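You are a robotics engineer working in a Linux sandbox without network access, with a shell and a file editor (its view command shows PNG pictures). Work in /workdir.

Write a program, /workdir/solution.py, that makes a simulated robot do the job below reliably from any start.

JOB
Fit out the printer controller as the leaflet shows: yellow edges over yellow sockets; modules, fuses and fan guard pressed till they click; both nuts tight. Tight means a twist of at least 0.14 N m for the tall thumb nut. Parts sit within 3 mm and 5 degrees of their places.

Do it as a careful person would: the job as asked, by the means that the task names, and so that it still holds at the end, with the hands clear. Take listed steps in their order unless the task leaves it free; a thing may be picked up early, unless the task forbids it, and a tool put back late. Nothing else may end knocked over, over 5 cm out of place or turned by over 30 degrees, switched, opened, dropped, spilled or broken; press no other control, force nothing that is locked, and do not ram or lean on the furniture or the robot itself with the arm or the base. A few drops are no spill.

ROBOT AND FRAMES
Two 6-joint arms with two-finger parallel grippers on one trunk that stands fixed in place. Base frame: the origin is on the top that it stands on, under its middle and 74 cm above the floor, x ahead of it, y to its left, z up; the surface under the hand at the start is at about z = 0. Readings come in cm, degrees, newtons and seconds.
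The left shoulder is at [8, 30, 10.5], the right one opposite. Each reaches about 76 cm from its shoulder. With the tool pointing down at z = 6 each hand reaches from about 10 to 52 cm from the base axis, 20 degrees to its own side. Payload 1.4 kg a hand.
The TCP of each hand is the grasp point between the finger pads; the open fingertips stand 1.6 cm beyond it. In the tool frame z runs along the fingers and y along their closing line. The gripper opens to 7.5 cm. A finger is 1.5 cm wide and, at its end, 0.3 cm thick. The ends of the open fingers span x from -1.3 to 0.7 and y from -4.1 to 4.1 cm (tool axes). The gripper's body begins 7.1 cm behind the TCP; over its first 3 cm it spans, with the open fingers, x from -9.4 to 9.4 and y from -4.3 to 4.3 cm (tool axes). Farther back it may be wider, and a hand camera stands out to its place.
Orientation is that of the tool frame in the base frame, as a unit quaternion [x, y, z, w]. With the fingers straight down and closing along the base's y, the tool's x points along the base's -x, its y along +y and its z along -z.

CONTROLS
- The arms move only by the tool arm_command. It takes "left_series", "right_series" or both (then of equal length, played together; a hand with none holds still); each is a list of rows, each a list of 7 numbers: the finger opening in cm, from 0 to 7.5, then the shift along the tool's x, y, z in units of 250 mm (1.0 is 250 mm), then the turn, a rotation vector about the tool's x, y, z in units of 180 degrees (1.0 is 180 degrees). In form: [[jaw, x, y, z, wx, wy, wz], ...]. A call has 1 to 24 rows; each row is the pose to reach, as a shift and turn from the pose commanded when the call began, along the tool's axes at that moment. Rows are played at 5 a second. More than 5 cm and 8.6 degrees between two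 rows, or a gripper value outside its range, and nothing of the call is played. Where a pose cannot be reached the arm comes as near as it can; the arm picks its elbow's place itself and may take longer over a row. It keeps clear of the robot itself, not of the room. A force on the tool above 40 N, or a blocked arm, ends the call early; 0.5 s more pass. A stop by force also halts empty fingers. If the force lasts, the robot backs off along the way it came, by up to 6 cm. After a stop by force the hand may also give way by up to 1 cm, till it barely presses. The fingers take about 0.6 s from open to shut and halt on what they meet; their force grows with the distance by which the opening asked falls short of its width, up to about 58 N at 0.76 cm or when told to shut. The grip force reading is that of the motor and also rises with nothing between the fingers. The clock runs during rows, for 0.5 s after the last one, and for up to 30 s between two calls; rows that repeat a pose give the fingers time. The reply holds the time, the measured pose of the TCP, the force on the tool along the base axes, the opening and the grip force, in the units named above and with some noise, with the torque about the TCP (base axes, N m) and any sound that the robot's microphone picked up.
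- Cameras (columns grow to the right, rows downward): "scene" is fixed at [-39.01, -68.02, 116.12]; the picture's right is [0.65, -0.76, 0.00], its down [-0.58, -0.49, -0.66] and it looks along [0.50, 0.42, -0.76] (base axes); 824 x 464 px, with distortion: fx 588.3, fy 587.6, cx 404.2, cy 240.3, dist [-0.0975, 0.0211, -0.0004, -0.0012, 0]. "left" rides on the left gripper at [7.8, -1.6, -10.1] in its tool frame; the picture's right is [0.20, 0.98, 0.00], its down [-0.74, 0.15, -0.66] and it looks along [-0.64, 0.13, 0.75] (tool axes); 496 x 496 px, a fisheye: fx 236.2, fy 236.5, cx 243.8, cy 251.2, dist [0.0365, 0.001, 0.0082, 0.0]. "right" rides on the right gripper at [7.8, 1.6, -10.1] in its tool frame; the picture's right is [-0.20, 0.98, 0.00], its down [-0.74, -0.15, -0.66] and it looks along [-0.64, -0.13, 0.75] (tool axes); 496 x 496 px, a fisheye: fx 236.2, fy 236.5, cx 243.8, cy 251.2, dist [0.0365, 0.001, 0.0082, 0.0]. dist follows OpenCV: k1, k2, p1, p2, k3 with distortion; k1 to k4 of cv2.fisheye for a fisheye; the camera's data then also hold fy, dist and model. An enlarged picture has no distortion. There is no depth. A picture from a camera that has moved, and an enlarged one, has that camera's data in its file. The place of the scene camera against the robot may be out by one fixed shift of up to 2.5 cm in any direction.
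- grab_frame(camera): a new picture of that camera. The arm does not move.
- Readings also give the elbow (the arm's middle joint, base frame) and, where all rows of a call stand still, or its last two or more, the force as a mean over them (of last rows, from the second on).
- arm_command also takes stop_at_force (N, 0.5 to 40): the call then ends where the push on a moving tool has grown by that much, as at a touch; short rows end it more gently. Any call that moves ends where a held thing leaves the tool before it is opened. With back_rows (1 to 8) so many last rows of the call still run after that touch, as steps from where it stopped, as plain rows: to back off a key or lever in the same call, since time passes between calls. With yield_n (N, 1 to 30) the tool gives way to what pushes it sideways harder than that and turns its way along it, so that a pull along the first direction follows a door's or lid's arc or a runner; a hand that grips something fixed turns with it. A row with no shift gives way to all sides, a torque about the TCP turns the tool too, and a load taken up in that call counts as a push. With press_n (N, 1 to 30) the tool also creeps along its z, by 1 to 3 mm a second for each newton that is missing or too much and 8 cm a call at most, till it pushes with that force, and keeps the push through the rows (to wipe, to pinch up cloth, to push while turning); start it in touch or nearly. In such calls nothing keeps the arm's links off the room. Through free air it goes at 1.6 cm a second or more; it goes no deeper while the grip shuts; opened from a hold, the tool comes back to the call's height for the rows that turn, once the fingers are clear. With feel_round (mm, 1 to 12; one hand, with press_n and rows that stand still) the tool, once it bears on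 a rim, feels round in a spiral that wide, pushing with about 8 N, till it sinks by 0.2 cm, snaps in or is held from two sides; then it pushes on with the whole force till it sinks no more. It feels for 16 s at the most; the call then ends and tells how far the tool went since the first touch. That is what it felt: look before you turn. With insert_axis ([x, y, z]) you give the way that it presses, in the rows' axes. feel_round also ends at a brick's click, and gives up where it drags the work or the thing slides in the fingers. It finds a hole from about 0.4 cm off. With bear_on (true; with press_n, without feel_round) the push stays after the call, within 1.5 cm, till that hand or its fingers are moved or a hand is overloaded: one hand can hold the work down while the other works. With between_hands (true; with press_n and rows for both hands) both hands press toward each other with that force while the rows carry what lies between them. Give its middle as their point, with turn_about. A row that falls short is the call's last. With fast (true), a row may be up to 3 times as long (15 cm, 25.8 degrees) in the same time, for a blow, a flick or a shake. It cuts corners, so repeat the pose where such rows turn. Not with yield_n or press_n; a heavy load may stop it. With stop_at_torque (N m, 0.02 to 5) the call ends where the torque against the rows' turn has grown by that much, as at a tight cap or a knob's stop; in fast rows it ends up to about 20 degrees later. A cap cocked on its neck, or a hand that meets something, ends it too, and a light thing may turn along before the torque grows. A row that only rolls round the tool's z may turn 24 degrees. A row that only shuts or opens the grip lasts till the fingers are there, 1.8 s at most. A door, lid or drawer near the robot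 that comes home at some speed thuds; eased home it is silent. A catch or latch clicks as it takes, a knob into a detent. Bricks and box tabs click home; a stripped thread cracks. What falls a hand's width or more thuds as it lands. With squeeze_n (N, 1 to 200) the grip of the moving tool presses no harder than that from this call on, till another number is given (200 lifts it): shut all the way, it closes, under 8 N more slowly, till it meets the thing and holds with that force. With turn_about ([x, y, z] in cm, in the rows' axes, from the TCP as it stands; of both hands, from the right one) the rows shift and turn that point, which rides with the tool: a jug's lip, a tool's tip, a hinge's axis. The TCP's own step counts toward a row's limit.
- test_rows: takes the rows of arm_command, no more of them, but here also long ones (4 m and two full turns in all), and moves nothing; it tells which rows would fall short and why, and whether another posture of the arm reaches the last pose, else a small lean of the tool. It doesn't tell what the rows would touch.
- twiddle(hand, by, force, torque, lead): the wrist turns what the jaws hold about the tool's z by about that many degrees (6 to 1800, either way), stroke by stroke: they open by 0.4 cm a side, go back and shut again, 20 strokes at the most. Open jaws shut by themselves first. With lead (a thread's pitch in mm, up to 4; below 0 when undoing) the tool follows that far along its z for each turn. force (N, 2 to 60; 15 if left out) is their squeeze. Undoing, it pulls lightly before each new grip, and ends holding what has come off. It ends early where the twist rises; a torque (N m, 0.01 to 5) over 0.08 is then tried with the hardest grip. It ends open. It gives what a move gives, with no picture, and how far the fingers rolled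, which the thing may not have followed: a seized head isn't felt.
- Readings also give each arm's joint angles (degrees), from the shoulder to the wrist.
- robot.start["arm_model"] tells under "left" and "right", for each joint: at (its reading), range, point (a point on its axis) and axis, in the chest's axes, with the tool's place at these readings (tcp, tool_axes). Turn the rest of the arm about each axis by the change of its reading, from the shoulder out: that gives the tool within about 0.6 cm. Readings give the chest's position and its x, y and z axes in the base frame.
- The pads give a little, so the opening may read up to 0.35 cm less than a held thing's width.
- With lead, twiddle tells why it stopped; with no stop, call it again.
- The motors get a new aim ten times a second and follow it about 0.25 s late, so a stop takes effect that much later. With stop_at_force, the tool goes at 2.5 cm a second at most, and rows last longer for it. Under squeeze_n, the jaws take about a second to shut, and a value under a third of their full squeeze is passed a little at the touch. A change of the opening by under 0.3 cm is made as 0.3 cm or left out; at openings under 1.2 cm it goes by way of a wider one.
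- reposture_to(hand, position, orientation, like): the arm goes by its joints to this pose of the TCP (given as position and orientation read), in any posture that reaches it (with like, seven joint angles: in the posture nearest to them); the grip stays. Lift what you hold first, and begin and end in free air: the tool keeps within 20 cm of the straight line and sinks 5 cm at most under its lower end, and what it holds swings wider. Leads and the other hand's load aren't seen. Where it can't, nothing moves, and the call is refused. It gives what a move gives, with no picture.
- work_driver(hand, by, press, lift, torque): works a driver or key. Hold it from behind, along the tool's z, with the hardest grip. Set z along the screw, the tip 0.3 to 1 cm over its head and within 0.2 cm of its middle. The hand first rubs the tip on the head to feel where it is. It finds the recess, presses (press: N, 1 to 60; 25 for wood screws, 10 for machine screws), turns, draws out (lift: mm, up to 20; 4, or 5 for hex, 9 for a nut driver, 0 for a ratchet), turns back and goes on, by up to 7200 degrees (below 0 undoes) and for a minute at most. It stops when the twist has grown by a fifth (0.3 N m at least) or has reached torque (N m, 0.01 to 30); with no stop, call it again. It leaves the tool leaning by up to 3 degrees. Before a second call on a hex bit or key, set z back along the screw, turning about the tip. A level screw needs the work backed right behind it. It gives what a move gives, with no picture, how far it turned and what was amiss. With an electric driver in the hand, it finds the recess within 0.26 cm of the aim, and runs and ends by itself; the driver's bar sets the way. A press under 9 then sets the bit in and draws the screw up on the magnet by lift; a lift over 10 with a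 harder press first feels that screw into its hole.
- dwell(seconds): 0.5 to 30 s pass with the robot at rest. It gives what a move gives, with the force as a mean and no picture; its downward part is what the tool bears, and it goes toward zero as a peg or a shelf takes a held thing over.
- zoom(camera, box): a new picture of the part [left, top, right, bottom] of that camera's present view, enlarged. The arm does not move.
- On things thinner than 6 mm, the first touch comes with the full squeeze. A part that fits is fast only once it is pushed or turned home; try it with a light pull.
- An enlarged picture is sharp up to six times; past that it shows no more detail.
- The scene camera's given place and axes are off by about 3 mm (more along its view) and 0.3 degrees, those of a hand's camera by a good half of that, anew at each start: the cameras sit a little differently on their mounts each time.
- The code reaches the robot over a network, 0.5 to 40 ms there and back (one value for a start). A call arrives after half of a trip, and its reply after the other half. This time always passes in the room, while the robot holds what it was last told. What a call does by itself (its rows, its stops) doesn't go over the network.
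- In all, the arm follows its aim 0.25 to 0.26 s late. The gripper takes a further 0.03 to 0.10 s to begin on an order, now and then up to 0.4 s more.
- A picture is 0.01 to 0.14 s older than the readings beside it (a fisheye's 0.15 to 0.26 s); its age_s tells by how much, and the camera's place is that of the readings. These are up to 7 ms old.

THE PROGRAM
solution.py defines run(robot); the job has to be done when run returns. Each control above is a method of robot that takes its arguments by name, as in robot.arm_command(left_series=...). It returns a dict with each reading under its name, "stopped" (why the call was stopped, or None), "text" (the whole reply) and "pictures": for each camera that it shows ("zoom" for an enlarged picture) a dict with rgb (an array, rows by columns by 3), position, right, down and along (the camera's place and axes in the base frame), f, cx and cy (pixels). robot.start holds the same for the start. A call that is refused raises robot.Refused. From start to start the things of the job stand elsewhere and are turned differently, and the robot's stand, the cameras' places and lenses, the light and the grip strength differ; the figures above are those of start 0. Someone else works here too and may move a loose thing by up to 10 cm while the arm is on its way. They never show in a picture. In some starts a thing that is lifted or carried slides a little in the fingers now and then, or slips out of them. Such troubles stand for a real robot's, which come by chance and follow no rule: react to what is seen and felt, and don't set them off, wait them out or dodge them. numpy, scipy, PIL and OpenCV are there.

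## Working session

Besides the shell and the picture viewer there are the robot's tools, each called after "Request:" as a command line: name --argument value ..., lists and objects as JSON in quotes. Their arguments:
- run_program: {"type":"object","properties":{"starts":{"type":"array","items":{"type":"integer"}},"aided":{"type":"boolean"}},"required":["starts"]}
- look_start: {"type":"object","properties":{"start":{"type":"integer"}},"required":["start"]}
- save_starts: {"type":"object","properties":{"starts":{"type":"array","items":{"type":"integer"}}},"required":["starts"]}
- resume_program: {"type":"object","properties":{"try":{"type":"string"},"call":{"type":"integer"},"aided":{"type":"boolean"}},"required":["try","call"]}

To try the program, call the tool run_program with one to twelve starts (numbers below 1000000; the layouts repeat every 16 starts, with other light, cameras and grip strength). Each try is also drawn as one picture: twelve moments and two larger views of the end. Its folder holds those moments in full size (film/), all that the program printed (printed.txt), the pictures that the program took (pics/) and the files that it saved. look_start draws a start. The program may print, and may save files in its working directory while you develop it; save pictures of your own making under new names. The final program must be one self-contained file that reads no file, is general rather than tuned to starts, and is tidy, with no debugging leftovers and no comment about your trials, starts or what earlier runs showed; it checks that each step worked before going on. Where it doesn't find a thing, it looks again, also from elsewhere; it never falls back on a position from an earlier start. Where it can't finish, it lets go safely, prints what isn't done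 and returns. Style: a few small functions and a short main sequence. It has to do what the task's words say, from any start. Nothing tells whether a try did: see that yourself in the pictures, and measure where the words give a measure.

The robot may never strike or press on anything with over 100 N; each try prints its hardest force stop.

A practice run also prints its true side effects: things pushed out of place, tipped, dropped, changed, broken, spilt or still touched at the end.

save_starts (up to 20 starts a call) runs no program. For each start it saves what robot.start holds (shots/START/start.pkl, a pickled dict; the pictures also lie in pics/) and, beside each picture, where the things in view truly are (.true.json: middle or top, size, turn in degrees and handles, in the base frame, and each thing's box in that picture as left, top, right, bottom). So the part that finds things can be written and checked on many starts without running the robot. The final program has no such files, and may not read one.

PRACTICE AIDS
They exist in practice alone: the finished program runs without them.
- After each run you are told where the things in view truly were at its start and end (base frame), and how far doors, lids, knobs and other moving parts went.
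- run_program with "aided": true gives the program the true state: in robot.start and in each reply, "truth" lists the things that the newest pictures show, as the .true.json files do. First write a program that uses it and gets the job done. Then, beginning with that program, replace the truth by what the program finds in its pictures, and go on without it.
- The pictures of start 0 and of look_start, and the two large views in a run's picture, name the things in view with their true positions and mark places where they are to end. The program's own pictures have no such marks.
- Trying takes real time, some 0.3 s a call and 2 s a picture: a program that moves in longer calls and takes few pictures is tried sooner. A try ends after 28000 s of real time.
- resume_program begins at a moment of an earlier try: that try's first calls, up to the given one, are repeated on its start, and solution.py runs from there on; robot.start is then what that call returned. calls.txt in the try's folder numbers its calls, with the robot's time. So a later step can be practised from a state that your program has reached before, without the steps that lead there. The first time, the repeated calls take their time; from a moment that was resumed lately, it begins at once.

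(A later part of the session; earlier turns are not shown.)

```bash
cd /workdir; cat src/k_finding* src/l_grasps*
```

```text
# ---------------------------------------------------------------- finding a part

SURE, LIKELY, SEEN = 0.42, 0.3, 0.25  # shares of a part's edges that show: beyond doubt, enough to name it, enough to follow it


def middle(kind, frame):
    return moved(frame, kind.shape.centre)


def look_at(bench, arm, point, distances=(20, 33)):
    """Brings a camera near a point, somewhat aslant, and takes what it shows into the chart."""
    if abs(point[1] - arm.other.tool[1, 3]) < 45:
        bench.park(arm.other)
    tools = bench.viewpoints(arm, point, distances)
    rays = (tools @ arm.mount)[:, :3, 3] - point
    bench.go_to_best(arm, tools, bench.effort(arm, tools) + length(rays) / 3 + abs(angle_between(rays, Z) - 25) / 8)
    bench.chart.add(bench_view(bench, arm))


def grounded(bench, kind, eye, frame):
    """A pose slid along the line of sight till the part rests on what is under it."""
    centre, lowest = middle(kind, frame), moved(frame, kind.shape.corners)[:, 2].min()
    rise = np.clip(lowest, -0.1, bench.chart.ground(centre, kind.shape.radius) + 0.1) - lowest
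    return pose((centre - eye) * rise / (centre - eye)[2]) @ frame


def is_loose(bench, kind, eye, frame):
    """Whether a part could be lying like this, and isn't one of those that have been fitted."""
    fitted = [moved(bench.board, place) for _, place in bench.fitted]
    return (apart(frame, grounded(bench, kind, eye, frame))[0] < 0.07 * length(frame[:3, 3] - eye)
            and all(length(frame[:3, 3] - place) > 0.8 for place in fitted))


def shows_its_colour(view, kind, frame):
    odds = dict(zip(np.array(COLOURS)[np.unique(kind.shape.colours)], colour_odds(view, kind.shape, frame)))
    telling = odds.get(next(iter(kind.looks)))
    return telling is None or telling.sum() > 0.7 * max(len(telling), 12)


def identify(bench, arm, kind, point):
    """The kind of the part at a point, which is thought to be of the kind given, and its pose; or None, None."""
    view, best = arm.close_view(point, 1.2 * kind.shape.radius + 2), (0, None, None)
    rivals = [other for other in KINDS if other is not kind and {kind, other} <= next((group for group in ALIKE if kind in group), set())]
    for other in [kind, *rivals]:
        centre = point + (other.lying_height - 0.6) * Z
        seen = search(view, other.shape, centre, other.symmetries, 0.8 + 0.15 * other.shape.radius, True)
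        worth, odds = merit(view, other.shape, seen), np.concatenate(colour_odds(view, other.shape, seen.frame))
        if (worth > (LIKELY if other.shape.radius < 2.5 else SURE) and odds.mean() > 0.2 and shows_its_colour(view, other, seen.frame)
                and is_loose(bench, other, view.eye, seen.frame)):
            likes = grounded(bench, other, view.eye, seen.frame) @ other.likenesses
            best = max(best, (worth * odds.mean() * other.shape.radius, other, likes[likes[:, 2, 2].argmax()]), key=lambda entry: entry[0])
    return best[1:]


def inspect(bench, arm, kind, point):
    """Looks for a part about a point; gives its pose, or None. What else is found there is noted."""
    look_at(bench, arm, point, (30, 40) if kind is LID else (20, 33))
    nearby = [spot for spot in bench.chart.spots(kind) if length(spot[:2] - point[:2]) < 2 + 0.3 * kind.shape.radius]
    point = min(nearby, key=lambda spot: length(spot - point), default=point)
    found, frame = identify(bench, arm, kind, point)
    bench.note(point if found is None else middle(found, frame) - (found.lying_height - 0.6) * Z, found)
    return frame if found is kind else None


def leads(bench, kind):
    """Points to look at: where the kind was seen, then likely spots that haven't been looked at."""
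    spots = [spot for spot in bench.chart.spots(kind) if all(length(spot[:2] - point[:2]) > 2.2 for point, _ in bench.notes)]
    return [point for point, found in bench.notes[::-1] if found is kind] + spots


def find(bench, kind):
    """A loose part's pose, and the arm that saw it."""
    for _ in range(3):
        for _ in range(9):
            points = leads(bench, kind)
            if not points:
                break
            arm = bench.nearest(points[0])
            bench.note(points[0], None)
            with contextlib.suppress(NoWay):
                frame = inspect(bench, arm, kind, points[0])
                if frame is not None:
                    return arm, frame
        chart_anew(bench)
    raise DeadEnd("a part isn't to be found")


def tilted(kind, frame, axis, step, count):
    """A pose, and the same turned about its middle by up to so many steps either way."""
    return turn(axis, step * np.array(sorted(range(-count, count + 1), key=abs)), middle(kind, frame)) @ frame


def follow(view, kind, guesses, spread, lying=False):
    """A part's pose near the first of some guesses."""
    shape, guess = kind.shape, guesses[0]

    def oddness(frame):
        return lying * shape.tilt(frame) + min(apart(like(kind, frame, guess), guess)[1], 50)

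    seen = track(view, shape, guesses, spread, tries=3)
    if lying and shape.tilt(seen.frame) > 8:
        seen = ranked(view, shape, [seen, track(view, shape, [shape.laid_level(seen.frame)], 0.8)], oddness)[0]
    if seen.share < SURE * kind.clarity:
        seen = ranked(view, shape, [seen, search(view, shape, middle(kind, guess), kind.symmetries, spread, lying)], oddness)[0]
    if kind.ways_round == 1:
        turned = fit(view, shape, seen.frame @ turn(Z, 180, shape.centre * (0, 1, 0)), 0.1)
        seen = turned if turned.share > seen.share + 0.06 else seen
    if seen.share < SEEN * kind.clarity or colour_match(view, shape, seen.frame) < 0.005:
        raise Setback("a part is out of sight")
    return like(kind, seen.frame, guess)


def like(kind, frame, guess):
    """Of the poses in which a part looks the same as in one, the nearest to a guess."""
    likes = frame @ kind.likenesses
    return likes[apart(likes, guess)[1].argmin()]
# ---------------------------------------------------------------- ways to hold a part
# A grasp is the tool's pose in the part's frame.

PITCHES, SPARE, EDGE = (0, 12, -12, 24, -24, 36, -36), 0.7, 0.58  # degrees; cm beside a part; half a fingertip's width
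REACH_SLACK, STEEPEST = 4, 44  # degrees: left to each joint; of a hand's lean over the bench
PASSING, SHIFTING = 4, 30  # the costs of a pass from hand to hand, and of laying a part down to pick it anew


@dataclass
class Grasps:
    frames: np.ndarray
    widths: np.ndarray
    costs: np.ndarray

    def __getitem__(self, among):
        return Grasps(self.frames[among], self.widths[among], self.costs[among])

    def __add__(self, other):
        return Grasps(*(np.concatenate(pair) for pair in zip(vars(self).values(), vars(other).values())))

    def plus(self, costs):
        """Those that further costs leave possible, the cheapest first."""
        costs = self.costs + costs
        return Grasps(self.frames, self.widths, costs)[np.argsort(costs)[: np.isfinite(costs).sum()]]


def gathered(entries):
    return Grasps(*map(np.array, zip(*entries)))


@functools.cache
def top_grasps(kind):
    height, *widths = kind.top
    return gathered((pose((*kind.shape.centre[:2], height + rise + EDGE * abs(np.sin(np.radians(pitch))))) @ turn(Z, yaw) @ DOWN
                     @ turn(Y, pitch) @ pose(-TIP * Z), widths[1 - round(yaw / 90) % 2], (pitch / 17) ** 2 + 8 * rise)
                    for yaw in range(0, 360, 30 if kind is NUT else 90) for pitch in PITCHES for rise in kind.rises)


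@functools.cache
def side_grasps(kind):
    """The fingers reach in from a side of the part, or from under it; or they only take it by its ends, to shift it."""
    edge, *widths = kind.side
    entries = []
    for quarter, pitch, flip in itertools.product(range(4), PITCHES, (0, 180)):
        level = turn(Z, 90 * quarter) @ frame_along(-Y, Z)
        depth, width = widths[1 - quarter % 2], widths[quarter % 2]
        tool = turn(Z, flip) @ pose((0, 0, min(depth / 2, 0.6) - TIP))
        entries.append((pose((*kind.shape.centre[:2], edge - EDGE)) @ level @ turn(Y, pitch) @ tool, width, (pitch / 25) ** 2))
        if not flip:
            entries.append((pose((*kind.shape.centre[:2], edge)) @ turn(Z, 90 * quarter) @ turn(Y, pitch) @ pose(-TIP * Z), depth, 2 + (pitch / 17) ** 2))
        if depth < 1 or kind.shape.radius < 1.8:
            entries.append((pose(kind.shape.centre) @ level @ turn(Z, 90) @ turn(Y, pitch) @ tool, kind.shape.sizes[2], 3 + (pitch / 25) ** 2))
    return gathered(entries)


def shifting_grasps(bench, kind, frame, count=1500):
    """Nips from all sides, which only serve to get a part out of a corner."""
    corners, centre, random = moved(frame, kind.shape.corners), middle(kind, frame), bench.random.uniform
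    headings, leans, off_middle = turn(Z, random(0, 360, count)) @ DOWN, random(-60, 60, count).clip(-43, 43), random(-1, 1, count)
    lengths = np.ptp(corners @ headings[:, :3, 0].T, axis=0)
    heights = max(centre[2] - 0.4, corners[:, 2].min()) + EDGE * abs(np.sin(np.radians(leans)))
    tips = centre * (1, 1, 0) + np.outer(heights, Z) + (0.3 * off_middle * np.maximum(lengths - 1.5, 0))[:, None] * headings[:, :3, 0]
    closing = abs(headings[:, :3, 1] @ frame[:3, :3])
    if kind is NUT:
        closing[:, :2] = length(closing[:, :2])[:, None]
    askew = np.degrees(np.arccos(closing.max(1).clip(0, 1)))
    return Grasps(inverse(frame) @ pose(tips) @ headings @ turn(Y, leans) @ pose(-TIP * Z),
                  kind.shape.sizes[closing.argmax(1)] + askew / 100, SHIFTING + 6 + (askew / 12) ** 2 + 2 * off_middle ** 2)


def barred(possible):
    return np.where(possible, 0, np.inf)


def strain(bench, arm, tools, opening=None):
    """The cost of poses that take the joints near their limits, there or on the way down to them."""
    slack = np.min([arm.slack(poses) for poses in (tools, tools @ pose(-3 * Z), bench.raised(arm, tools @ pose(-3 * Z), opening))], 0)
    return barred(slack > REACH_SLACK) + 8 / np.maximum(slack, 1)


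def fitting_costs(bench, arm, kind, place, grasps):
    """For each grasp: the cost of fitting the part with it, and the pose that the part then gets."""
    goals = bench.board @ pose(place) @ kind.symmetries
    tools = goals[:, None] @ grasps.frames
    lean = angle_between(grasps.frames[:, :3, 2], -Z)
    costs = strain(bench, arm, tools, 3) + barred((lean < kind.most_lean) & (arm.slack(pose((kind.entry + 2) * Z) @ tools) > REACH_SLACK))
    if kind is NUT:  # the farther the wrist can roll from there, the better
        free = np.cumprod([np.roll(arm.slack(tools) > REACH_SLACK, k, 0) for k in range(13)], 0).sum(0)
        costs += barred(free > 3) + (13 - free) / 1.5 + abs(arm.chain.roll(arm.solve(tools)) + 90) / 30
    costs, shape = np.where(np.isnan(costs), np.inf, costs), board_shape(bench)
    best = costs.argmin(0)
    costs = costs.min(0)
    for k in np.flatnonzero(np.isfinite(costs)):
        spheres = np.concatenate([arm.hand_spheres(grasps.widths[k] + spare) for spare in (-0.1, 0.5)])
        room = shape.clearance(moved(inverse(bench.board) @ tools[best[k], k], spheres[:, :3])) - spheres[:, 3]
        costs[k] += barred(room.min() > -0.05 and room[spheres[:, 3] > 0].min() > 1)
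    return costs, goals[best]


def fitting_grasps(bench, arm, kind, place):
    grasps = top_grasps(kind)
    return grasps.plus(fitting_costs(bench, arm, kind, place, grasps)[0])


def hidden_share(obstacles, eye, kind, frame):
    """How much of a part is hidden from an eye."""
    points = moved(frame, kind.shape.points[:: len(kind.shape.points) // 40])
    return np.mean(obstacles.cast(eye, points - eye)[0] < 1)


def passing_costs(giver, kind, grasp, width, takes):
    """The cost of taking the part with each of some grasps while the giver has it in a grasp of its own."""
    hand = Shape(placed(grasp, giver.hand_solids(width) + fingers(round(width + 1, 1)).solids), 99)
    costs = []
    for frame, wide in zip(takes.frames, takes.widths):
        spheres = np.concatenate([giver.other.hand_spheres(wide + spare) for spare in (0, 2 * SPARE)])
        room = (hand.clearance(moved(frame, spheres[:, :3])) - spheres[:, 3]).min()
        hidden = hidden_share(hand, moved(frame, giver.other.mount[:3, 3] - 2 * Z), kind, np.eye(4))
        costs.append(barred(room > 0.05) + 0.3 / (0.1 + max(room, 0)) + 6 * hidden ** 2)
    return np.array(costs)


def useful_grasps(bench, arm, kind, place):
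    """All grasps, each with the cost of what has to follow it: fitting, passing on, or laying down elsewhere."""
    grasps = top_grasps(kind) + side_grasps(kind) if kind.side else top_grasps(kind)
    takes = fitting_grasps(bench, arm.other, kind, place)[:10]
    costs = np.minimum(fitting_costs(bench, arm, kind, place, grasps)[0], SHIFTING)
    for k in np.flatnonzero(angle_between(grasps.frames[:, :3, 2], -Z) > 60):
        passing = takes.costs + passing_costs(arm, kind, grasps.frames[k], grasps.widths[k], takes)
        costs[k] = min(costs[k], PASSING + passing.min(initial=np.inf))
    return grasps.plus(costs)


def picking_poses(kind, frame, grasps, opening):
    """Poses of the tool for a part that lies in some pose: the fingers are level and stay above the ground.
    Also how far that leaves them from where the grasps would have them (cm, degrees)."""
    tools = frame[..., None, :, :] @ grasps.frames
    tips, closing = moved(tools, TIP * Z), tools[..., :3, 1]
    across = unit(closing * (1, 1, 0) + 1e-9 * X)
    along = unit(tools[..., :3, 2] - (tools[..., :3, 2] * across).sum(-1, keepdims=True) * across)
    level = frame_along(along, np.cross(across, along), tips - TIP * along)
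    heights = moved(frame, kind.shape.corners)[..., 2]
    ground = heights.min(-1) + np.clip(0.5 * np.ptp(heights, axis=-1) - 0.4, -0.1, 0.3)
    sunk = np.maximum(ground[..., None] - moved(level, fingers(opening).corners)[..., 2].min(-1), 0)
    return pose(sunk[..., None] * Z) @ level, sunk, angle_between(closing, across)


def picking_costs(bench, arm, kind, frame, grasps):
    """The cost of each grasp for a part that lies in some pose (or in each of several), by the arm's reach alone."""
    tools, sunk, skew = picking_poses(kind, frame, grasps, 3.0)
    steep = angle_between(tools[..., :3, 2], -Z)
    return (strain(bench, arm, tools, 3) + barred((steep < STEEPEST) & (skew < (46 if kind is NUT else 36)) & (sunk < 0.9))
            + (skew / 20) ** 2 * (kind is not NUT) + 4 * sunk ** 2 + (steep / 25) ** 2), tools


def picking_pose(bench, kind, frame, grasp):
    """The tool's pose for one grasp, raised if the fingers would meet higher ground beside the part; also by how much."""
    tool = picking_poses(kind, frame, grasp, 3.0)[0][0]
    points = moved(tool, np.concatenate([finger_points(round(grasp.widths[0] + spare, 1))[:, :3] for spare in (0, 2 * SPARE)]))
    levels = bench.chart.at(bench.chart.colours["level"], points)
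    rise = (levels + 0.15 - points[:, 2])[levels > moved(frame, kind.shape.corners)[:, 2].min() + 0.25].max(initial=0)
    return pose(rise * Z) @ tool, rise


def reaching_costs(bench, arm, tools, opening):
    """The cost of poses, and of those above them, by how near they take the arm to the fixtures and to the robot itself."""
    postures = arm.solve(np.stack([tools, bench.raised(arm, tools @ pose(-3 * Z), opening)]))
    fixed = bench.fixtures(-9, tools[0, :3, 3]) + arm.other.link_solids(arm.other.motors)[:1]
    gaps, room = bench.gaps(arm, postures, fixed, opening).min(0), bench.own_room(arm, postures).min(0)
    return barred((gaps > 0.6) & (room > 1)) + 3 * np.maximum(3 - gaps, 0) + 2 * np.maximum(4 - room, 0)


def picking_grasps(bench, arm, kind, frame, grasps):
    """The grasps that can pick a part where it lies, clear of all about it, the best first."""
    grasps = grasps.plus(picking_costs(bench, arm, kind, frame, grasps)[0])
    if not len(grasps.costs):
        return grasps
    grasps = grasps.plus(reaching_costs(bench, arm, picking_poses(kind, frame, grasps, 3.0)[0], min(grasps.widths.max() + 2 * SPARE, WIDEST)))[:30]
    centre, top, costs = middle(kind, frame), moved(frame, kind.shape.corners)[:, 2].max(), []
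    heights = bench.chart.heights(centre, kind.shape.radius + 0.8)
    for k, width in enumerate(grasps.widths):
        (tool, rise), opening = picking_pose(bench, kind, frame, grasps[[k]]), min(width + 2 * SPARE, WIDEST)
        centres, radii = (values[7:] for values in arm.spheres(arm.solve(tool), opening))
        lows = centres[:, 2] - radii
        room = board_shape(bench).clearance(moved(inverse(bench.board), centres[radii == 0] + 0.15 * Z)).min()
        clash = np.maximum(bench.chart.at(heights, centres) - lows, 0).max()
        costs.append(barred(lows[radii > 0].min() > 0.8) + 4 * clash + 40 * max(-room, 0) + 5 * rise + 150 * max(lows.min() + 0.35 - top, 0))
    return grasps.plus(np.array(costs))
```

```bash
cd /workdir; cat src/m_handling* src/o_main*
```

```text
# ---------------------------------------------------------------- picking up, passing on and laying down

def squared(kind, held):
    """How a part sits between the fingers once they have turned it square and pushed it to their middle."""
    closing = held[1, :3]
    face = np.eye(3)[abs(closing).argmax()] * np.sign(closing)
    face = held[:3, :3] @ (unit(closing * (1, 1, 0)) if kind is NUT and not face[2] else face)
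    centre = middle(kind, held)
    return pose(-centre[1] * Y) @ turn_onto(face, Y, centre) @ held


def let_go(arm, spare=SPARE):
    arm.load = None
    arm.grip(arm.gap + 0.3 + 2 * spare)


def look_in_hand(bench, arm):
    """Finds out how the load sits between the fingers, if need be before another background. What is edge-on between
    them can't be judged from there, and what can't be seen is taken to be as it was."""
    kind = arm.load
    for _ in range(3 * (arm.gap > 0.6)):
        view = arm.close_view(middle(kind, arm.part), 1.2 * kind.shape.radius + 0.6)
        try:
            arm.held = inverse(arm.tool) @ follow(view, kind, tilted(kind, arm.part, arm.tool[:3, 1], 14, 2), 0.7)
            return
        except Setback:
            tools = bench.viewpoints(arm, arm.tool[:3, 3] * (1, 1, 0), (24, 36))
            bench.go_to_best(arm, tools, abs(bench.effort(arm, tools) - 1.5))


def close_in(arm, kind, frame, aim, locate):
    """Brings the open fingers about a part, looking at it on the way. Aim gives the tool's pose for the part's, and
    locate gives the part's pose from a picture and a guess."""
    for back in (1.8, 1.8, 1.8, 0):
        view = arm.close_view(middle(kind, frame), 1.2 * kind.shape.radius + 1.5)
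        before, frame = frame, locate(view, frame)
        if apart(before, frame)[1] > 35:
            raise Setback("a part lies otherwise than it seemed")
        tool = aim(frame)
        if length((moved(inverse(tool), moved(arm.tool, TIP * Z)))[:2]) < 0.25 and apart(arm.tool, tool)[0] < 2.4 or not back:
            break
        arm.slide(tool @ pose(-back * Z))
    arm.settle(tool, 0.12, 2)
    return frame


def take_hold(arm, kind, frame, width, aim, locate):
    """Closes in on a part and shuts the fingers on it; where they shut on nothing, they reach a little further.
    Where that fails too, the hand is open and drawn back."""
    opening = arm.opening
    try:
        frame = close_in(arm, kind, frame, aim, locate)
        further = pose(0.2 * (unit(middle(kind, frame) - (arm.tool @ arm.mount)[:3, 3]) + arm.tool[:3, 2]))
        arm.grip(0)
        for _ in range(2):
            if arm.gap < EMPTY:
                frame = further @ frame
                arm.grip(opening)
                arm.settle(aim(frame), 0.12, 2)
                arm.grip(0)
        if not max(width - 0.7, EMPTY) < arm.gap < width + 0.9:
            raise Setback("the fingers didn't meet a part")
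    except Setback:
        arm.grip(opening)
        arm.back_off(4)
        raise
    arm.load, arm.held = kind, squared(kind, inverse(arm.tool) @ frame)


def pick_up(bench, kind, options):
    """Finds a part and lifts it with the arm and grasp that serve best. That grasp then counts as a little worse."""
    arm, frame = find(bench, kind)
    choices = [(each, picking_grasps(bench, each, kind, frame, options[each] + shifting_grasps(bench, kind, frame))) for each in bench.arms]
    arm, grasps = min(choices, key=lambda choice: choice[1].costs.min(initial=np.inf) - 0.5 * (choice[0] is arm))
    if not len(grasps.costs):
        raise Setback("a part lies out of reach")
    grasp = grasps[:1]
    options[arm] = options[arm].plus(3.0 * (apart(options[arm].frames, grasp.frames[0])[1] < 15))

    def aim(seen):
        return picking_pose(bench, kind, seen, grasp)[0]

    def locate(view, guess):
        return grounded(bench, kind, view.eye, follow(view, kind, tilted(kind, guess, Z, 12, 1), 1.5, True))

    bench.make_room(arm, aim(frame))
    arm.opening = min(grasp.widths[0] + 2 * SPARE, WIDEST)
    bench.travel(arm, aim(frame) @ pose(-3 * Z))
    take_hold(arm, kind, frame, grasp.widths[0], aim, locate)
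    bench.chart.clear(middle(kind, arm.part), kind.shape.radius + 1.2)
    bench.forget(middle(kind, arm.part))
    arm.back_off(3.5)
    return arm


def meeting_places(bench, giver, takes, count=8000):
    """Poses of a held part in mid-air, with the number of a grasp for the other hand, the handiest first."""
    taker = giver.other
    frames = pose(bench.random.uniform((16, -24, 9), (44, 24, 20), (count, 3)), Rotation.random(count, rng=bench.random).as_matrix())
    frames = frames[giver.slack(frames @ inverse(giver.held)) > 8]
    gives, tools = frames @ inverse(giver.held), frames[:, None] @ takes.frames
    slack = np.minimum(taker.slack(tools), taker.slack(tools @ pose(-5 * Z)))
    slack = np.minimum(slack, np.minimum(giver.slack(gives), giver.slack(gives @ pose(-5 * Z)))[:, None])
    over_board = np.maximum(16 - length(frames[:, :2, 3] - bench.board[:2, 3]), 0)
    costs = takes.costs + barred(slack > 7) + 30 / np.maximum(slack, 1) + (frames[:, 2, 3] / 5 + over_board / 5 + bench.effort(giver, gives) / 2)[:, None]
    for number, k in zip(*np.unravel_index(np.argsort(costs, axis=None)[: min(np.isfinite(costs).sum(), 150)], costs.shape)):
        giving, taking = giver.solve(gives[number]), taker.solve(tools[number, k] @ pose(np.outer((0, -5), Z)))
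        fixed = bench.fixtures(CRUISE - 1)
        if (bench.gaps(giver, giving, fixed + taker.link_solids(taking[0])) > 1 and not bench.folded(giver, giving)
                and bench.gaps(taker, taking, fixed + giver.link_solids(giving), 3).min() > 1 and not bench.folded(taker, taking).any()):
            yield frames[number], k


def hand_over(bench, giver, place):
    """Passes the load to the other hand, in a grasp to fit it with; False where there is none."""
    kind, taker = giver.load, giver.other
    takes = fitting_grasps(bench, taker, kind, place)
    takes = takes.plus(passing_costs(giver, kind, inverse(giver.held), giver.gap + 0.15, takes) + bench.random.uniform(0, 0.5, len(takes.costs)))[:8]
    frame, k = next(meeting_places(bench, giver, takes), (None, None))
    if frame is None:
        return False

    def locate(view, guess):
        """The giver knows better how the part is turned, and about as well how far away it is."""
        seen = follow(view, kind, tilted(kind, guess, giver.tool[:3, 1], 12, 1), 1.2)
        ray, shift = unit(middle(kind, seen) - view.eye), middle(kind, seen) - middle(kind, giver.part)
        attitude = between(giver.part, seen, 0.3 if apart(giver.part, seen)[1] < 35 else 1)
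        return pose(middle(kind, seen) - middle(kind, attitude) + ray * (0.1 - 0.5 * shift @ ray)) @ attitude

    bench.make_room(giver, frame @ inverse(giver.held))
    bench.travel(giver, frame @ inverse(giver.held))
    look_in_hand(bench, giver)
    taker.opening = takes.widths[k] + 2 * SPARE
    bench.travel(taker, giver.part @ takes.frames[k] @ pose(-4.5 * Z))
    take_hold(taker, kind, giver.part, takes.widths[k], lambda seen: seen @ takes.frames[k], locate)
    let_go(giver, 0.4)
    giver.back_off(5)
    return True


def laying_places(bench, arm, options, count=900):
    """Poses on open ground in which an arm can lay its load, and what they cost; the handiest to pick it from first."""
    kind, room = arm.load, bench.chart.room()
    points = bench.random.uniform((14, -52, 0), (47, 52, 0), (20 * count, 3))
    points = points[np.argsort(-np.minimum(bench.chart.at(room, points), kind.shape.radius + 3), kind="stable")[:count]]
    level = inverse(frame_along(np.array([X, Y, Z, -X, -Y, -Z]), (0.6, 0.5, 0.4)))
    attitude = level[(level @ inverse(arm.held))[:, 2, 2].argmin()]
    frames = pose(points) @ turn(Z, bench.random.uniform(0, 360, count)) @ attitude @ pose(-kind.shape.centre)
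    frames = pose(-moved(frames, kind.shape.corners)[..., 2].min(-1)[:, None] * Z) @ frames
    frames = frames[np.isfinite(strain(bench, arm, frames @ inverse(arm.held)))]
    tools, centres, further = frames @ inverse(arm.held), middle(kind, frames), []
    for each in bench.arms:
        grasps = options[each][angle_between((attitude @ options[each].frames)[:, :3, 2], -Z) < STEEPEST][:24]
        further.append((grasps.costs + picking_costs(bench, each, kind, frames, grasps)[0]).min(-1, initial=2 * SHIFTING))
    costs = (strain(bench, arm, tools) + bench.effort(arm, tools) / 3 + length(centres - 25 * X) / 10
             + 3 * np.maximum(kind.shape.radius + 3 - bench.chart.at(room, centres), 0)
             + barred((bench.gaps(arm, arm.solve(tools), bench.fixtures(-1.5)) > 0.5) & ~bench.folded(arm, arm.solve(tools))))
    order = np.argsort(costs + np.min(further, 0))[: np.isfinite(costs).sum()]
    return frames[order], costs[order]


def lay_down(bench, arm, options):
    """Lays the load where it can be picked better. The fingers open by degrees, so that it doesn't roll."""
    kind, (frames, costs) = arm.load, laying_places(bench, arm, options)
    if not len(frames):
        raise Setback("there is nowhere to lay a part")
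    picking = [min(picking_grasps(bench, each, kind, frame, options[each]).costs.min(initial=2 * SHIFTING) for each in bench.arms) for frame in frames[:12]]
    tool = frames[np.argmin(costs[:12] + picking)] @ inverse(arm.held)
    bench.make_room(arm, tool)
    bench.travel(arm, pose(1.8 * Z) @ tool)
    arm.press(-Z, 1.5, 14)
    bench.note(np.r_[middle(kind, arm.part)[:2], 0.6], kind)
    let_go(arm, 0.05)
    let_go(arm, 0.4)
    arm.back_off(3)


def fetch(bench, kind, place, options):
    """Ends with an arm that holds a part so that it can fit it; gives that arm and the pose for the part."""
    for _ in range(7):
        arm = next((arm for arm in bench.arms if arm.load), None) or pick_up(bench, kind, options)
        look_in_hand(bench, arm)
        costs, goals = fitting_costs(bench, arm, kind, place, gathered([(inverse(arm.held), arm.gap + 0.15, 0)]))
        if np.isfinite(costs[0]):
            return arm, goals[0]
        if not hand_over(bench, arm, place):
            lay_down(bench, arm, options)
    raise Setback("a part can't be taken the right way")
# ---------------------------------------------------------------- the job

def take_stock(bench):
    """A part that has slipped out is to be looked for under the hand that had it, and no empty hand stays shut."""
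    for arm in bench.arms:
        if arm.load:
            try:
                arm.grip(0)
            except Setback:
                bench.note(np.r_[middle(arm.load, arm.part)[:2], 0.6], arm.load)
                arm.load = None
        if not arm.load and not arm.opening:
            let_go(arm)


def persist(bench, action, tries):
    """Does something, and takes it up again after each setback."""
    for _ in range(tries - 1):
        try:
            return action()
        except Setback:
            take_stock(bench)
    return action()


def do_step(bench, kind, place):
    options = {arm: useful_grasps(bench, arm, kind, place) for arm in bench.arms}
    persist(bench, lambda: Fitting(bench, *fetch(bench, kind, place, options)).carry_out(), 10)
    bench.fitted.append((kind, place))


def clear_hands(bench):
    """Lays down what is still held, and takes both hands away from the work."""
    take_stock(bench)
    for arm in bench.arms:
        with contextlib.suppress(Setback):
            if arm.load:
                persist(bench, lambda: arm.load and lay_down(bench, arm, {each: top_grasps(arm.load) for each in bench.arms}), 3)
            persist(bench, lambda: bench.park(arm), 3)


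def run(robot):
    bench = Bench(robot)
    try:
        first_look(bench, robot.start["pictures"])
        persist(bench, lambda: get_bearings(bench), 3)
        for kind, place in STEPS:
            do_step(bench, kind, place)
    except (Setback, DeadEnd) as trouble:
        print(f"Stopped, as {trouble}. Not fitted:", ", ".join(kind.name for kind, _ in STEPS[len(bench.fitted):]))
    clear_hands(bench)
```

```bash
cd /workdir; cat src/n_fitting* src/e_kinds*
```

```text
# ---------------------------------------------------------------- fitting a part

TIGHT, STROKE = 0.21, 190  # the twist that a nut is given (N m); the degrees of a full stroke at it


class Fitting:
    """One arm fits its load to a goal on the board, and the other watches from the side. Poses that are sighted are
    in the fitting arm's own reckoning."""

    def __init__(self, bench, arm, goal):
        self.bench, self.arm, self.kind, self.watching = bench, arm, arm.load, False
        self.place, self.goal, self.part = inverse(bench.board) @ goal, goal, arm.part
        self.allowance = np.zeros(3)  # for the way that the part drifts as it is let down

    @property
    def shift(self):
        return (inverse(self.goal) @ self.part)[:3, 3]

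    @property
    def miss(self):
        """How far the part is beside its goal and above it, and by how many degrees it is turned from it."""
        turned = angle_between(self.part[:3, 2], self.goal[:3, 2]) if self.kind is NUT else apart(self.part, self.goal)[1]
        return length(self.shift[:2]), self.shift[2], turned

    def post_watcher(self):
        bench, arm, watcher = self.bench, self.arm, self.arm.other
        entering = self.goal @ pose(self.kind.entry * Z)
        centre, tool = middle(self.kind, entering), entering @ inverse(arm.held) if arm.load else arm.tool
        tools = bench.viewpoints(watcher, centre, np.add((19, 36), self.kind.shape.radius), 1.0, 8000)
        tools = tools[bench.gaps(watcher, watcher.solve(tools), arm.solids()) > 4.5]
        rays = (tools @ watcher.mount)[:, :3, 3] - centre
        costs = bench.effort(watcher, tools) / 2 + length(rays) / 4 + abs(angle_between(rays, (tool @ arm.mount)[:3, 3] - centre) - 85) / 7
        faces = 1 / self.kind.shape.sizes
        costs -= 8 * abs(unit(rays) @ entering[:3, :3]) @ unit(faces)
        best = np.argsort(costs)[:80]
        obstacles = Shape(placed(tool, arm.hand_solids(arm.gap)) + arm.link_solids(arm.motors) + placed(bench.board, board_shape(bench).solids), 99)
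        hidden = np.array([hidden_share(obstacles, centre + ray, self.kind, entering) for ray in rays[best]])
        with contextlib.suppress(NoWay):
            bench.go_to_best(watcher, tools[best], costs[best] + 20 * hidden)
            self.watching = True

    def board_view(self, arm, part):
        """A close picture of the goal, and where it shows the board; from then on the board counts as being in the way."""
        kind, shape, radius = self.kind, board_shape(self.bench), self.kind.shape.radius + 1.8
        view = arm.close_view((middle(kind, part) + self.goal[:3, 3] + kind.entry * Z) / 2, radius)
        view.blockers.append((kind.shape, part))
        seen = track(view, shape, [self.bench.board], 0.7, self.place[:3, 3] + 0.6 * Z, radius, (0.5, 0.4))
        seen = weightiest([seen, fit(view, shape, seen.frame, 0.6, (0.5, 0.4))])
        view.blockers[-1] = (shape, seen.frame @ pose(-0.03 * Z))
        return view, seen

    def sight(self):
        """Finds the part and its goal in close pictures from both hands, and gives those."""
        arm, kind = self.arm, self.kind
        part = arm.part if arm.load else self.part
        view, board = self.board_view(arm, part)
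        if board.share < SEEN:
            raise Setback("a part's place can't be made out")
        views = [view]
        if self.watching:
            side, board_too = self.board_view(arm.other, part)
            if board_too.share > SEEN:
                side.camera, side.blockers[-1] = board.frame @ inverse(board_too.frame) @ side.camera, view.blockers[-1]
                views.append(side)
        seen = fit(view, kind.shape, part, 0.12, (0.2, 3), views[1:])
        if seen.share < SURE or views[1:]:
            seen = weightiest([seen, *triangulated(kind, tilted(kind, part, arm.tool[:3, 1], 12, 2), views)])
        if seen.share < SEEN * kind.clarity:
            raise Setback("a part is out of sight")
        part = like(kind, seen.frame, part)
        self.goal, self.part, arm.held = board.frame @ self.place, part, inverse(arm.tool) @ part
        return views

    def check_way_round(self, views):
        if self.kind.ways_round == 1:
            turned = self.part @ turn(Z, 180, self.kind.shape.centre * (0, 1, 0))
            if sum(colour_match(view, self.kind.shape, turned) - colour_match(view, self.kind.shape, self.part) for view in views) > 0.007:
                self.arm.held = inverse(self.arm.tool) @ turned
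                raise Setback("its yellow edge is on the wrong side")

    def over(self, height):
        """The tool's pose that has the part over its goal. On its way down a nut keeps off the lid's wall."""
        outward = unit((self.goal - self.bench.board)[:3, 3] * (1, 1, 0)) * (self.kind is NUT and self.miss[1] > self.kind.entry + 0.8)
        return pose(0.5 * outward) @ self.goal @ pose(self.allowance + height * Z) @ inverse(self.arm.held)

    def line_up(self):
        """Brings the part to just over its place."""
        for count in range(10):
            self.check_way_round(self.sight())
            beside, (_, above, turned) = length((self.shift - self.allowance)[:2]), self.miss
            if turned > 25:
                raise Setback("the part has turned in the fingers")
            if beside < 0.08 + 0.015 * count and above < self.kind.entry + 0.55 and turned < 1.5 + 0.3 * count:
                return
            self.arm.settle(self.over(self.kind.entry + 0.3), 0.07, 3, self.arm.held[:3, 3])
        raise Setback("it can't be brought over its place")

    def press_home(self):
        """Lets the part down into its place and, if it has gone in there, presses it home. Gives whether it is home."""
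        arm, clicks, down = self.arm, self.kind.clicks, -self.goal[:3, 2]
        arm.clicked = False
        arm.press(down, 4, 6 if self.kind.entry < 1 else 12)
        self.sight()
        if self.miss[0] > 0.24:
            self.allowance[:2] = np.clip(self.allowance - 0.6 * self.shift, -0.25, 0.25)[:2]
            return False
        if self.miss[1] > self.kind.seating:
            arm.press(down, 15 if clicks else 8, feel_round=2)
        for force in (16, 28):
            if clicks and not arm.clicked:
                arm.press(down, force)
        arm.press(down, 1, 8)
        self.sight()
        return self.miss[0] < 0.24 and (arm.clicked if clicks else self.miss[1] < self.kind.seating)

    def arc(self, tool):
        """Postures that take the hand from a pose clockwise round the nut, as far as the wrist can roll."""
        postures = self.arm.solve(turn(-Z, np.arange(0, STROKE, 5), self.goal[:3, 3]) @ tool)
        return postures[np.minimum.accumulate(self.arm.chain.slack(postures)) > 2]

    def stroke(self, postures):
        """Turns the nut between the fingers, with a light push. Gives whether its twist stops it almost at once."""
        arm, start = self.arm, self.arm.tool
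        try:
            arm.play(arm.steps([arm.motors, *postures[1:]]), press_n=3, stop_at_torque=TIGHT)
        except Stopped as stop:
            if "torque" in str(stop):
                return apart(start, arm.tool)[1] < 35
            raise
        arm.press(-Z, 1, 4)
        return False

    def tighten(self):
        """Turns a nut that is on its thread stroke by stroke. Gives whether two strokes running have found it tight."""
        arm, roll, stops = self.arm, self.arm.chain.roll, 0
        tools = self.goal @ pose(0.3 * Z) @ turns(72) @ top_grasps(NUT).frames[0]
        start = tools[np.nanargmin(abs(roll(arm.solve(tools)) + 100))]
        ring, way_back = self.arc(start), self.arc(pose(0.45 * Z) @ start)[::-1]
        for _ in range(760 // len(ring)):
            arm.grip(NUT.top[1] + 1.3)
            if moved(arm.tool, TIP * Z)[2] > self.goal[2, 3] + NUT.shape.sizes[2] + NUT.entry:
                self.bench.travel(arm, pose(2.5 * Z) @ start)
                arm.settle(pose(1.8 * Z) @ start)
                arm.settle(start, 0.2, 2)
            else:
                arm.play(arm.steps([arm.motors, *way_back[roll(way_back) < roll(arm.motors)], ring[0]]))
            arm.grip(0)
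            if abs(arm.gap - NUT.top[1]) > 0.4:
                return False
            stops = stops + 1 if self.stroke(ring) else 0
            if stops == 2:
                return True
        return False

    def screw_down(self):
        """Starts the nut that is held on its thread, and turns it till it is tight and down."""
        bench, arm = self.bench, self.arm
        bench.park(arm.other)
        arm.load = None
        with contextlib.suppress(Setback):
            self.stroke(self.arc(arm.tool))
        for _ in range(4):
            tight, self.part = False, self.goal
            with contextlib.suppress(Setback):
                bench.park(arm.other)
                tight = self.tighten()
            self.release()
            if tight and self.miss[1] < 0.17:
                return
        raise DeadEnd("a nut doesn't come tight")

    def release(self):
        """Lets go, and makes sure that the part stays."""
        bench, arm, kind = self.bench, self.arm, self.kind
        let_go(arm, 0.25)
        arm.back_off(3)
        bench.note(middle(kind, self.part) - (kind.lying_height - 0.6) * Z, kind)
        left = self.part
        for anew in (kind is NUT, True):
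            self.part = left
            with contextlib.suppress(Setback):
                if anew:
                    self.post_watcher()
                self.sight()
                if (np.array(self.miss) < (0.25, kind.seating if kind is NUT else 0.25, 5)).all():
                    return bench.forget(middle(kind, left))
        raise Setback("it hasn't stayed in its place")

    def carry_out(self):
        bench, arm, kind = self.bench, self.arm, self.kind
        bench.make_room(arm, self.goal @ inverse(arm.held))
        bench.travel(arm, self.over(kind.entry + 1.8))
        self.post_watcher()
        for _ in range(4):
            self.line_up()
            if self.press_home():
                return self.screw_down() if kind is NUT else self.release()
            arm.slide(pose((kind.entry + 1.0 - self.miss[1]) * Z) @ arm.tool)
        raise Setback("it doesn't go in")


def triangulated(kind, guesses, views):
    """Sightings in all views together. Each starts from what one view shows, at the distance that the other shows."""
    frames = [track(view, kind.shape, guesses, 0.8, leeway=(0.3, 5)).frame for view in views]
    for frame, view, other_frame, other in zip(frames, views, frames[::-1], views[::-1]):
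        ray, crossing = unit(middle(kind, frame) - view.eye), unit(middle(kind, other_frame) - other.eye)
        across = ray - crossing * (ray @ crossing)
        further = (middle(kind, other_frame) - middle(kind, frame)) @ across / (across @ across + 1e-3)
        yield fit(views[0], kind.shape, pose(further * ray) @ frame, 0.1, (0.3, 3), views[1:])
# ---------------------------------------------------------------- kinds of parts, and the leaflet's steps

def turns(count):
    return turn(Z, np.arange(count) * 360 / count)


@dataclass(eq=False)
class Kind:
    name: str
    shape: Shape
    looks: dict  # square cm of each colour that it shows on the chart, the telling one first
    lying_height: float  # of its middle, as it lies about
    top: tuple  # taken from above: the height of the fingertips, and its widths along x and y there
    side: tuple = ()  # taken from the side: the height of the fingers' edge, and its widths there
    ways_round: int = 1  # in how many turns about its z it fits
    entry: float = 0.6  # how far above its place it first meets what takes it
    clicks: bool = True
    rises: tuple = (0,)  # how much higher it may also be taken from above
    most_lean: float = 42  # of the tool that fits it
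    reversible: bool = False
    seating: float = 0.35  # how far above its place it may be, once it has gone in
    clarity: float = 1  # how well its edges show

    @property
    def symmetries(self):
        return turns(self.ways_round)

    @property
    def likenesses(self):
        """All turns that leave it looking the same."""
        return np.concatenate([self.symmetries @ turn(X, flip, self.shape.centre) for flip in (0, 180)[: 1 + self.reversible]])


def driver(name, colour):
    return Kind(name, Shape(driver_solids(colour)), {colour: 2.2, "yellow": 0.6}, 0.9, (1.4, 1.4, 1.07), (1.2, 2.03, 1.51), rises=(0, 0.25))


def fuse(colour):
    return Kind(f"{colour} fuse", Shape(fuse_solids(colour), 0.07), {colour: 2.2}, 0.4, (1.25, 0.5, 1.9), (1.15, 0.38, 1.9), 2, rises=(0, 0.15))


AXIS_DRIVER, FEED_DRIVER = driver("axis driver", "blue"), driver("feed driver", "red")
GREEN_FUSE, RED_FUSE = fuse("green"), fuse("red")
RELAY = Kind("relay", Shape(relay_solids()), dict(dull=3.8, yellow=0.2), 0.9, (1.55, 1.87, 1.56), (1.4, 1.87, 1.56), rises=(0, 0.25))
RADIO = Kind("radio", Shape(radio_solids()), dict(blue=1.8, dull=4.3), 0.9, (0.35, 2.89, 2.39), (1.2, 2.89, 2.39), rises=(0, 0.35))
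LID = Kind("lid", Shape(lid_solids(), 0.2), dict(teal=12, dull=3), 3.1, (3.45, 4.8, 4.8), (), 2, 1.47, False)
NUT = Kind("thumb nut", Shape(nut_solids()), dict(dull=6, yellow=0.3), 1, (2.9, 1.92, 1.92), (2.2, 1.92, 1.92), 24, 0.8, False,
           most_lean=7, seating=0.68, clarity=0.65)
FAN = Kind("fan", Shape(fan_solids()), dict(dull=13), 0.5, (0.15, 4.02, 4.02), (0.9, 4.02, 4.02), 4, 1.6, False)
GUARD = Kind("fan guard", Shape(guard_solids()), dict(yellow=17), 0.4, (0.12, 4.2, 4.2), (), 2, reversible=True)
KINDS = [AXIS_DRIVER, FEED_DRIVER, RELAY, RADIO, GREEN_FUSE, RED_FUSE, LID, NUT, FAN, GUARD]
ALIKE = [{AXIS_DRIVER, RADIO, RELAY, NUT, FAN}, {FEED_DRIVER, RED_FUSE}]
BOARD = Shape(board_solids(), 0.15)
LEAFLET = Shape(placed(turn(Y, -63), [box(14.85, 0, 29.7, 42, -0.1, 0, "light")]), 0.5)

LID_REST = 1.6
STEPS = ([(AXIS_DRIVER, (*spot, SEATED)) for spot in DRIVER_SPOTS[:3]] + [(FEED_DRIVER, (*DRIVER_SPOTS[3], SEATED))]
         + [(RELAY, (*spot, SEATED)) for spot in RELAY_SPOTS] + [(RADIO, (*RADIO_SPOT, SEATED))]
         + [(GREEN_FUSE, (*FUSE_SPOTS["green"], SEATED)), (RED_FUSE, (*FUSE_SPOTS["red"], SEATED))]
         + [(LID, (0, 0, LID_REST)), (NUT, (0, STUD_Y, 2.3)), (NUT, (0, -STUD_Y, 2.3))]
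         + [(FAN, (0, 0, LID_REST + 4.59)), (GUARD, (0, 0, LID_REST + 5.59))])
```

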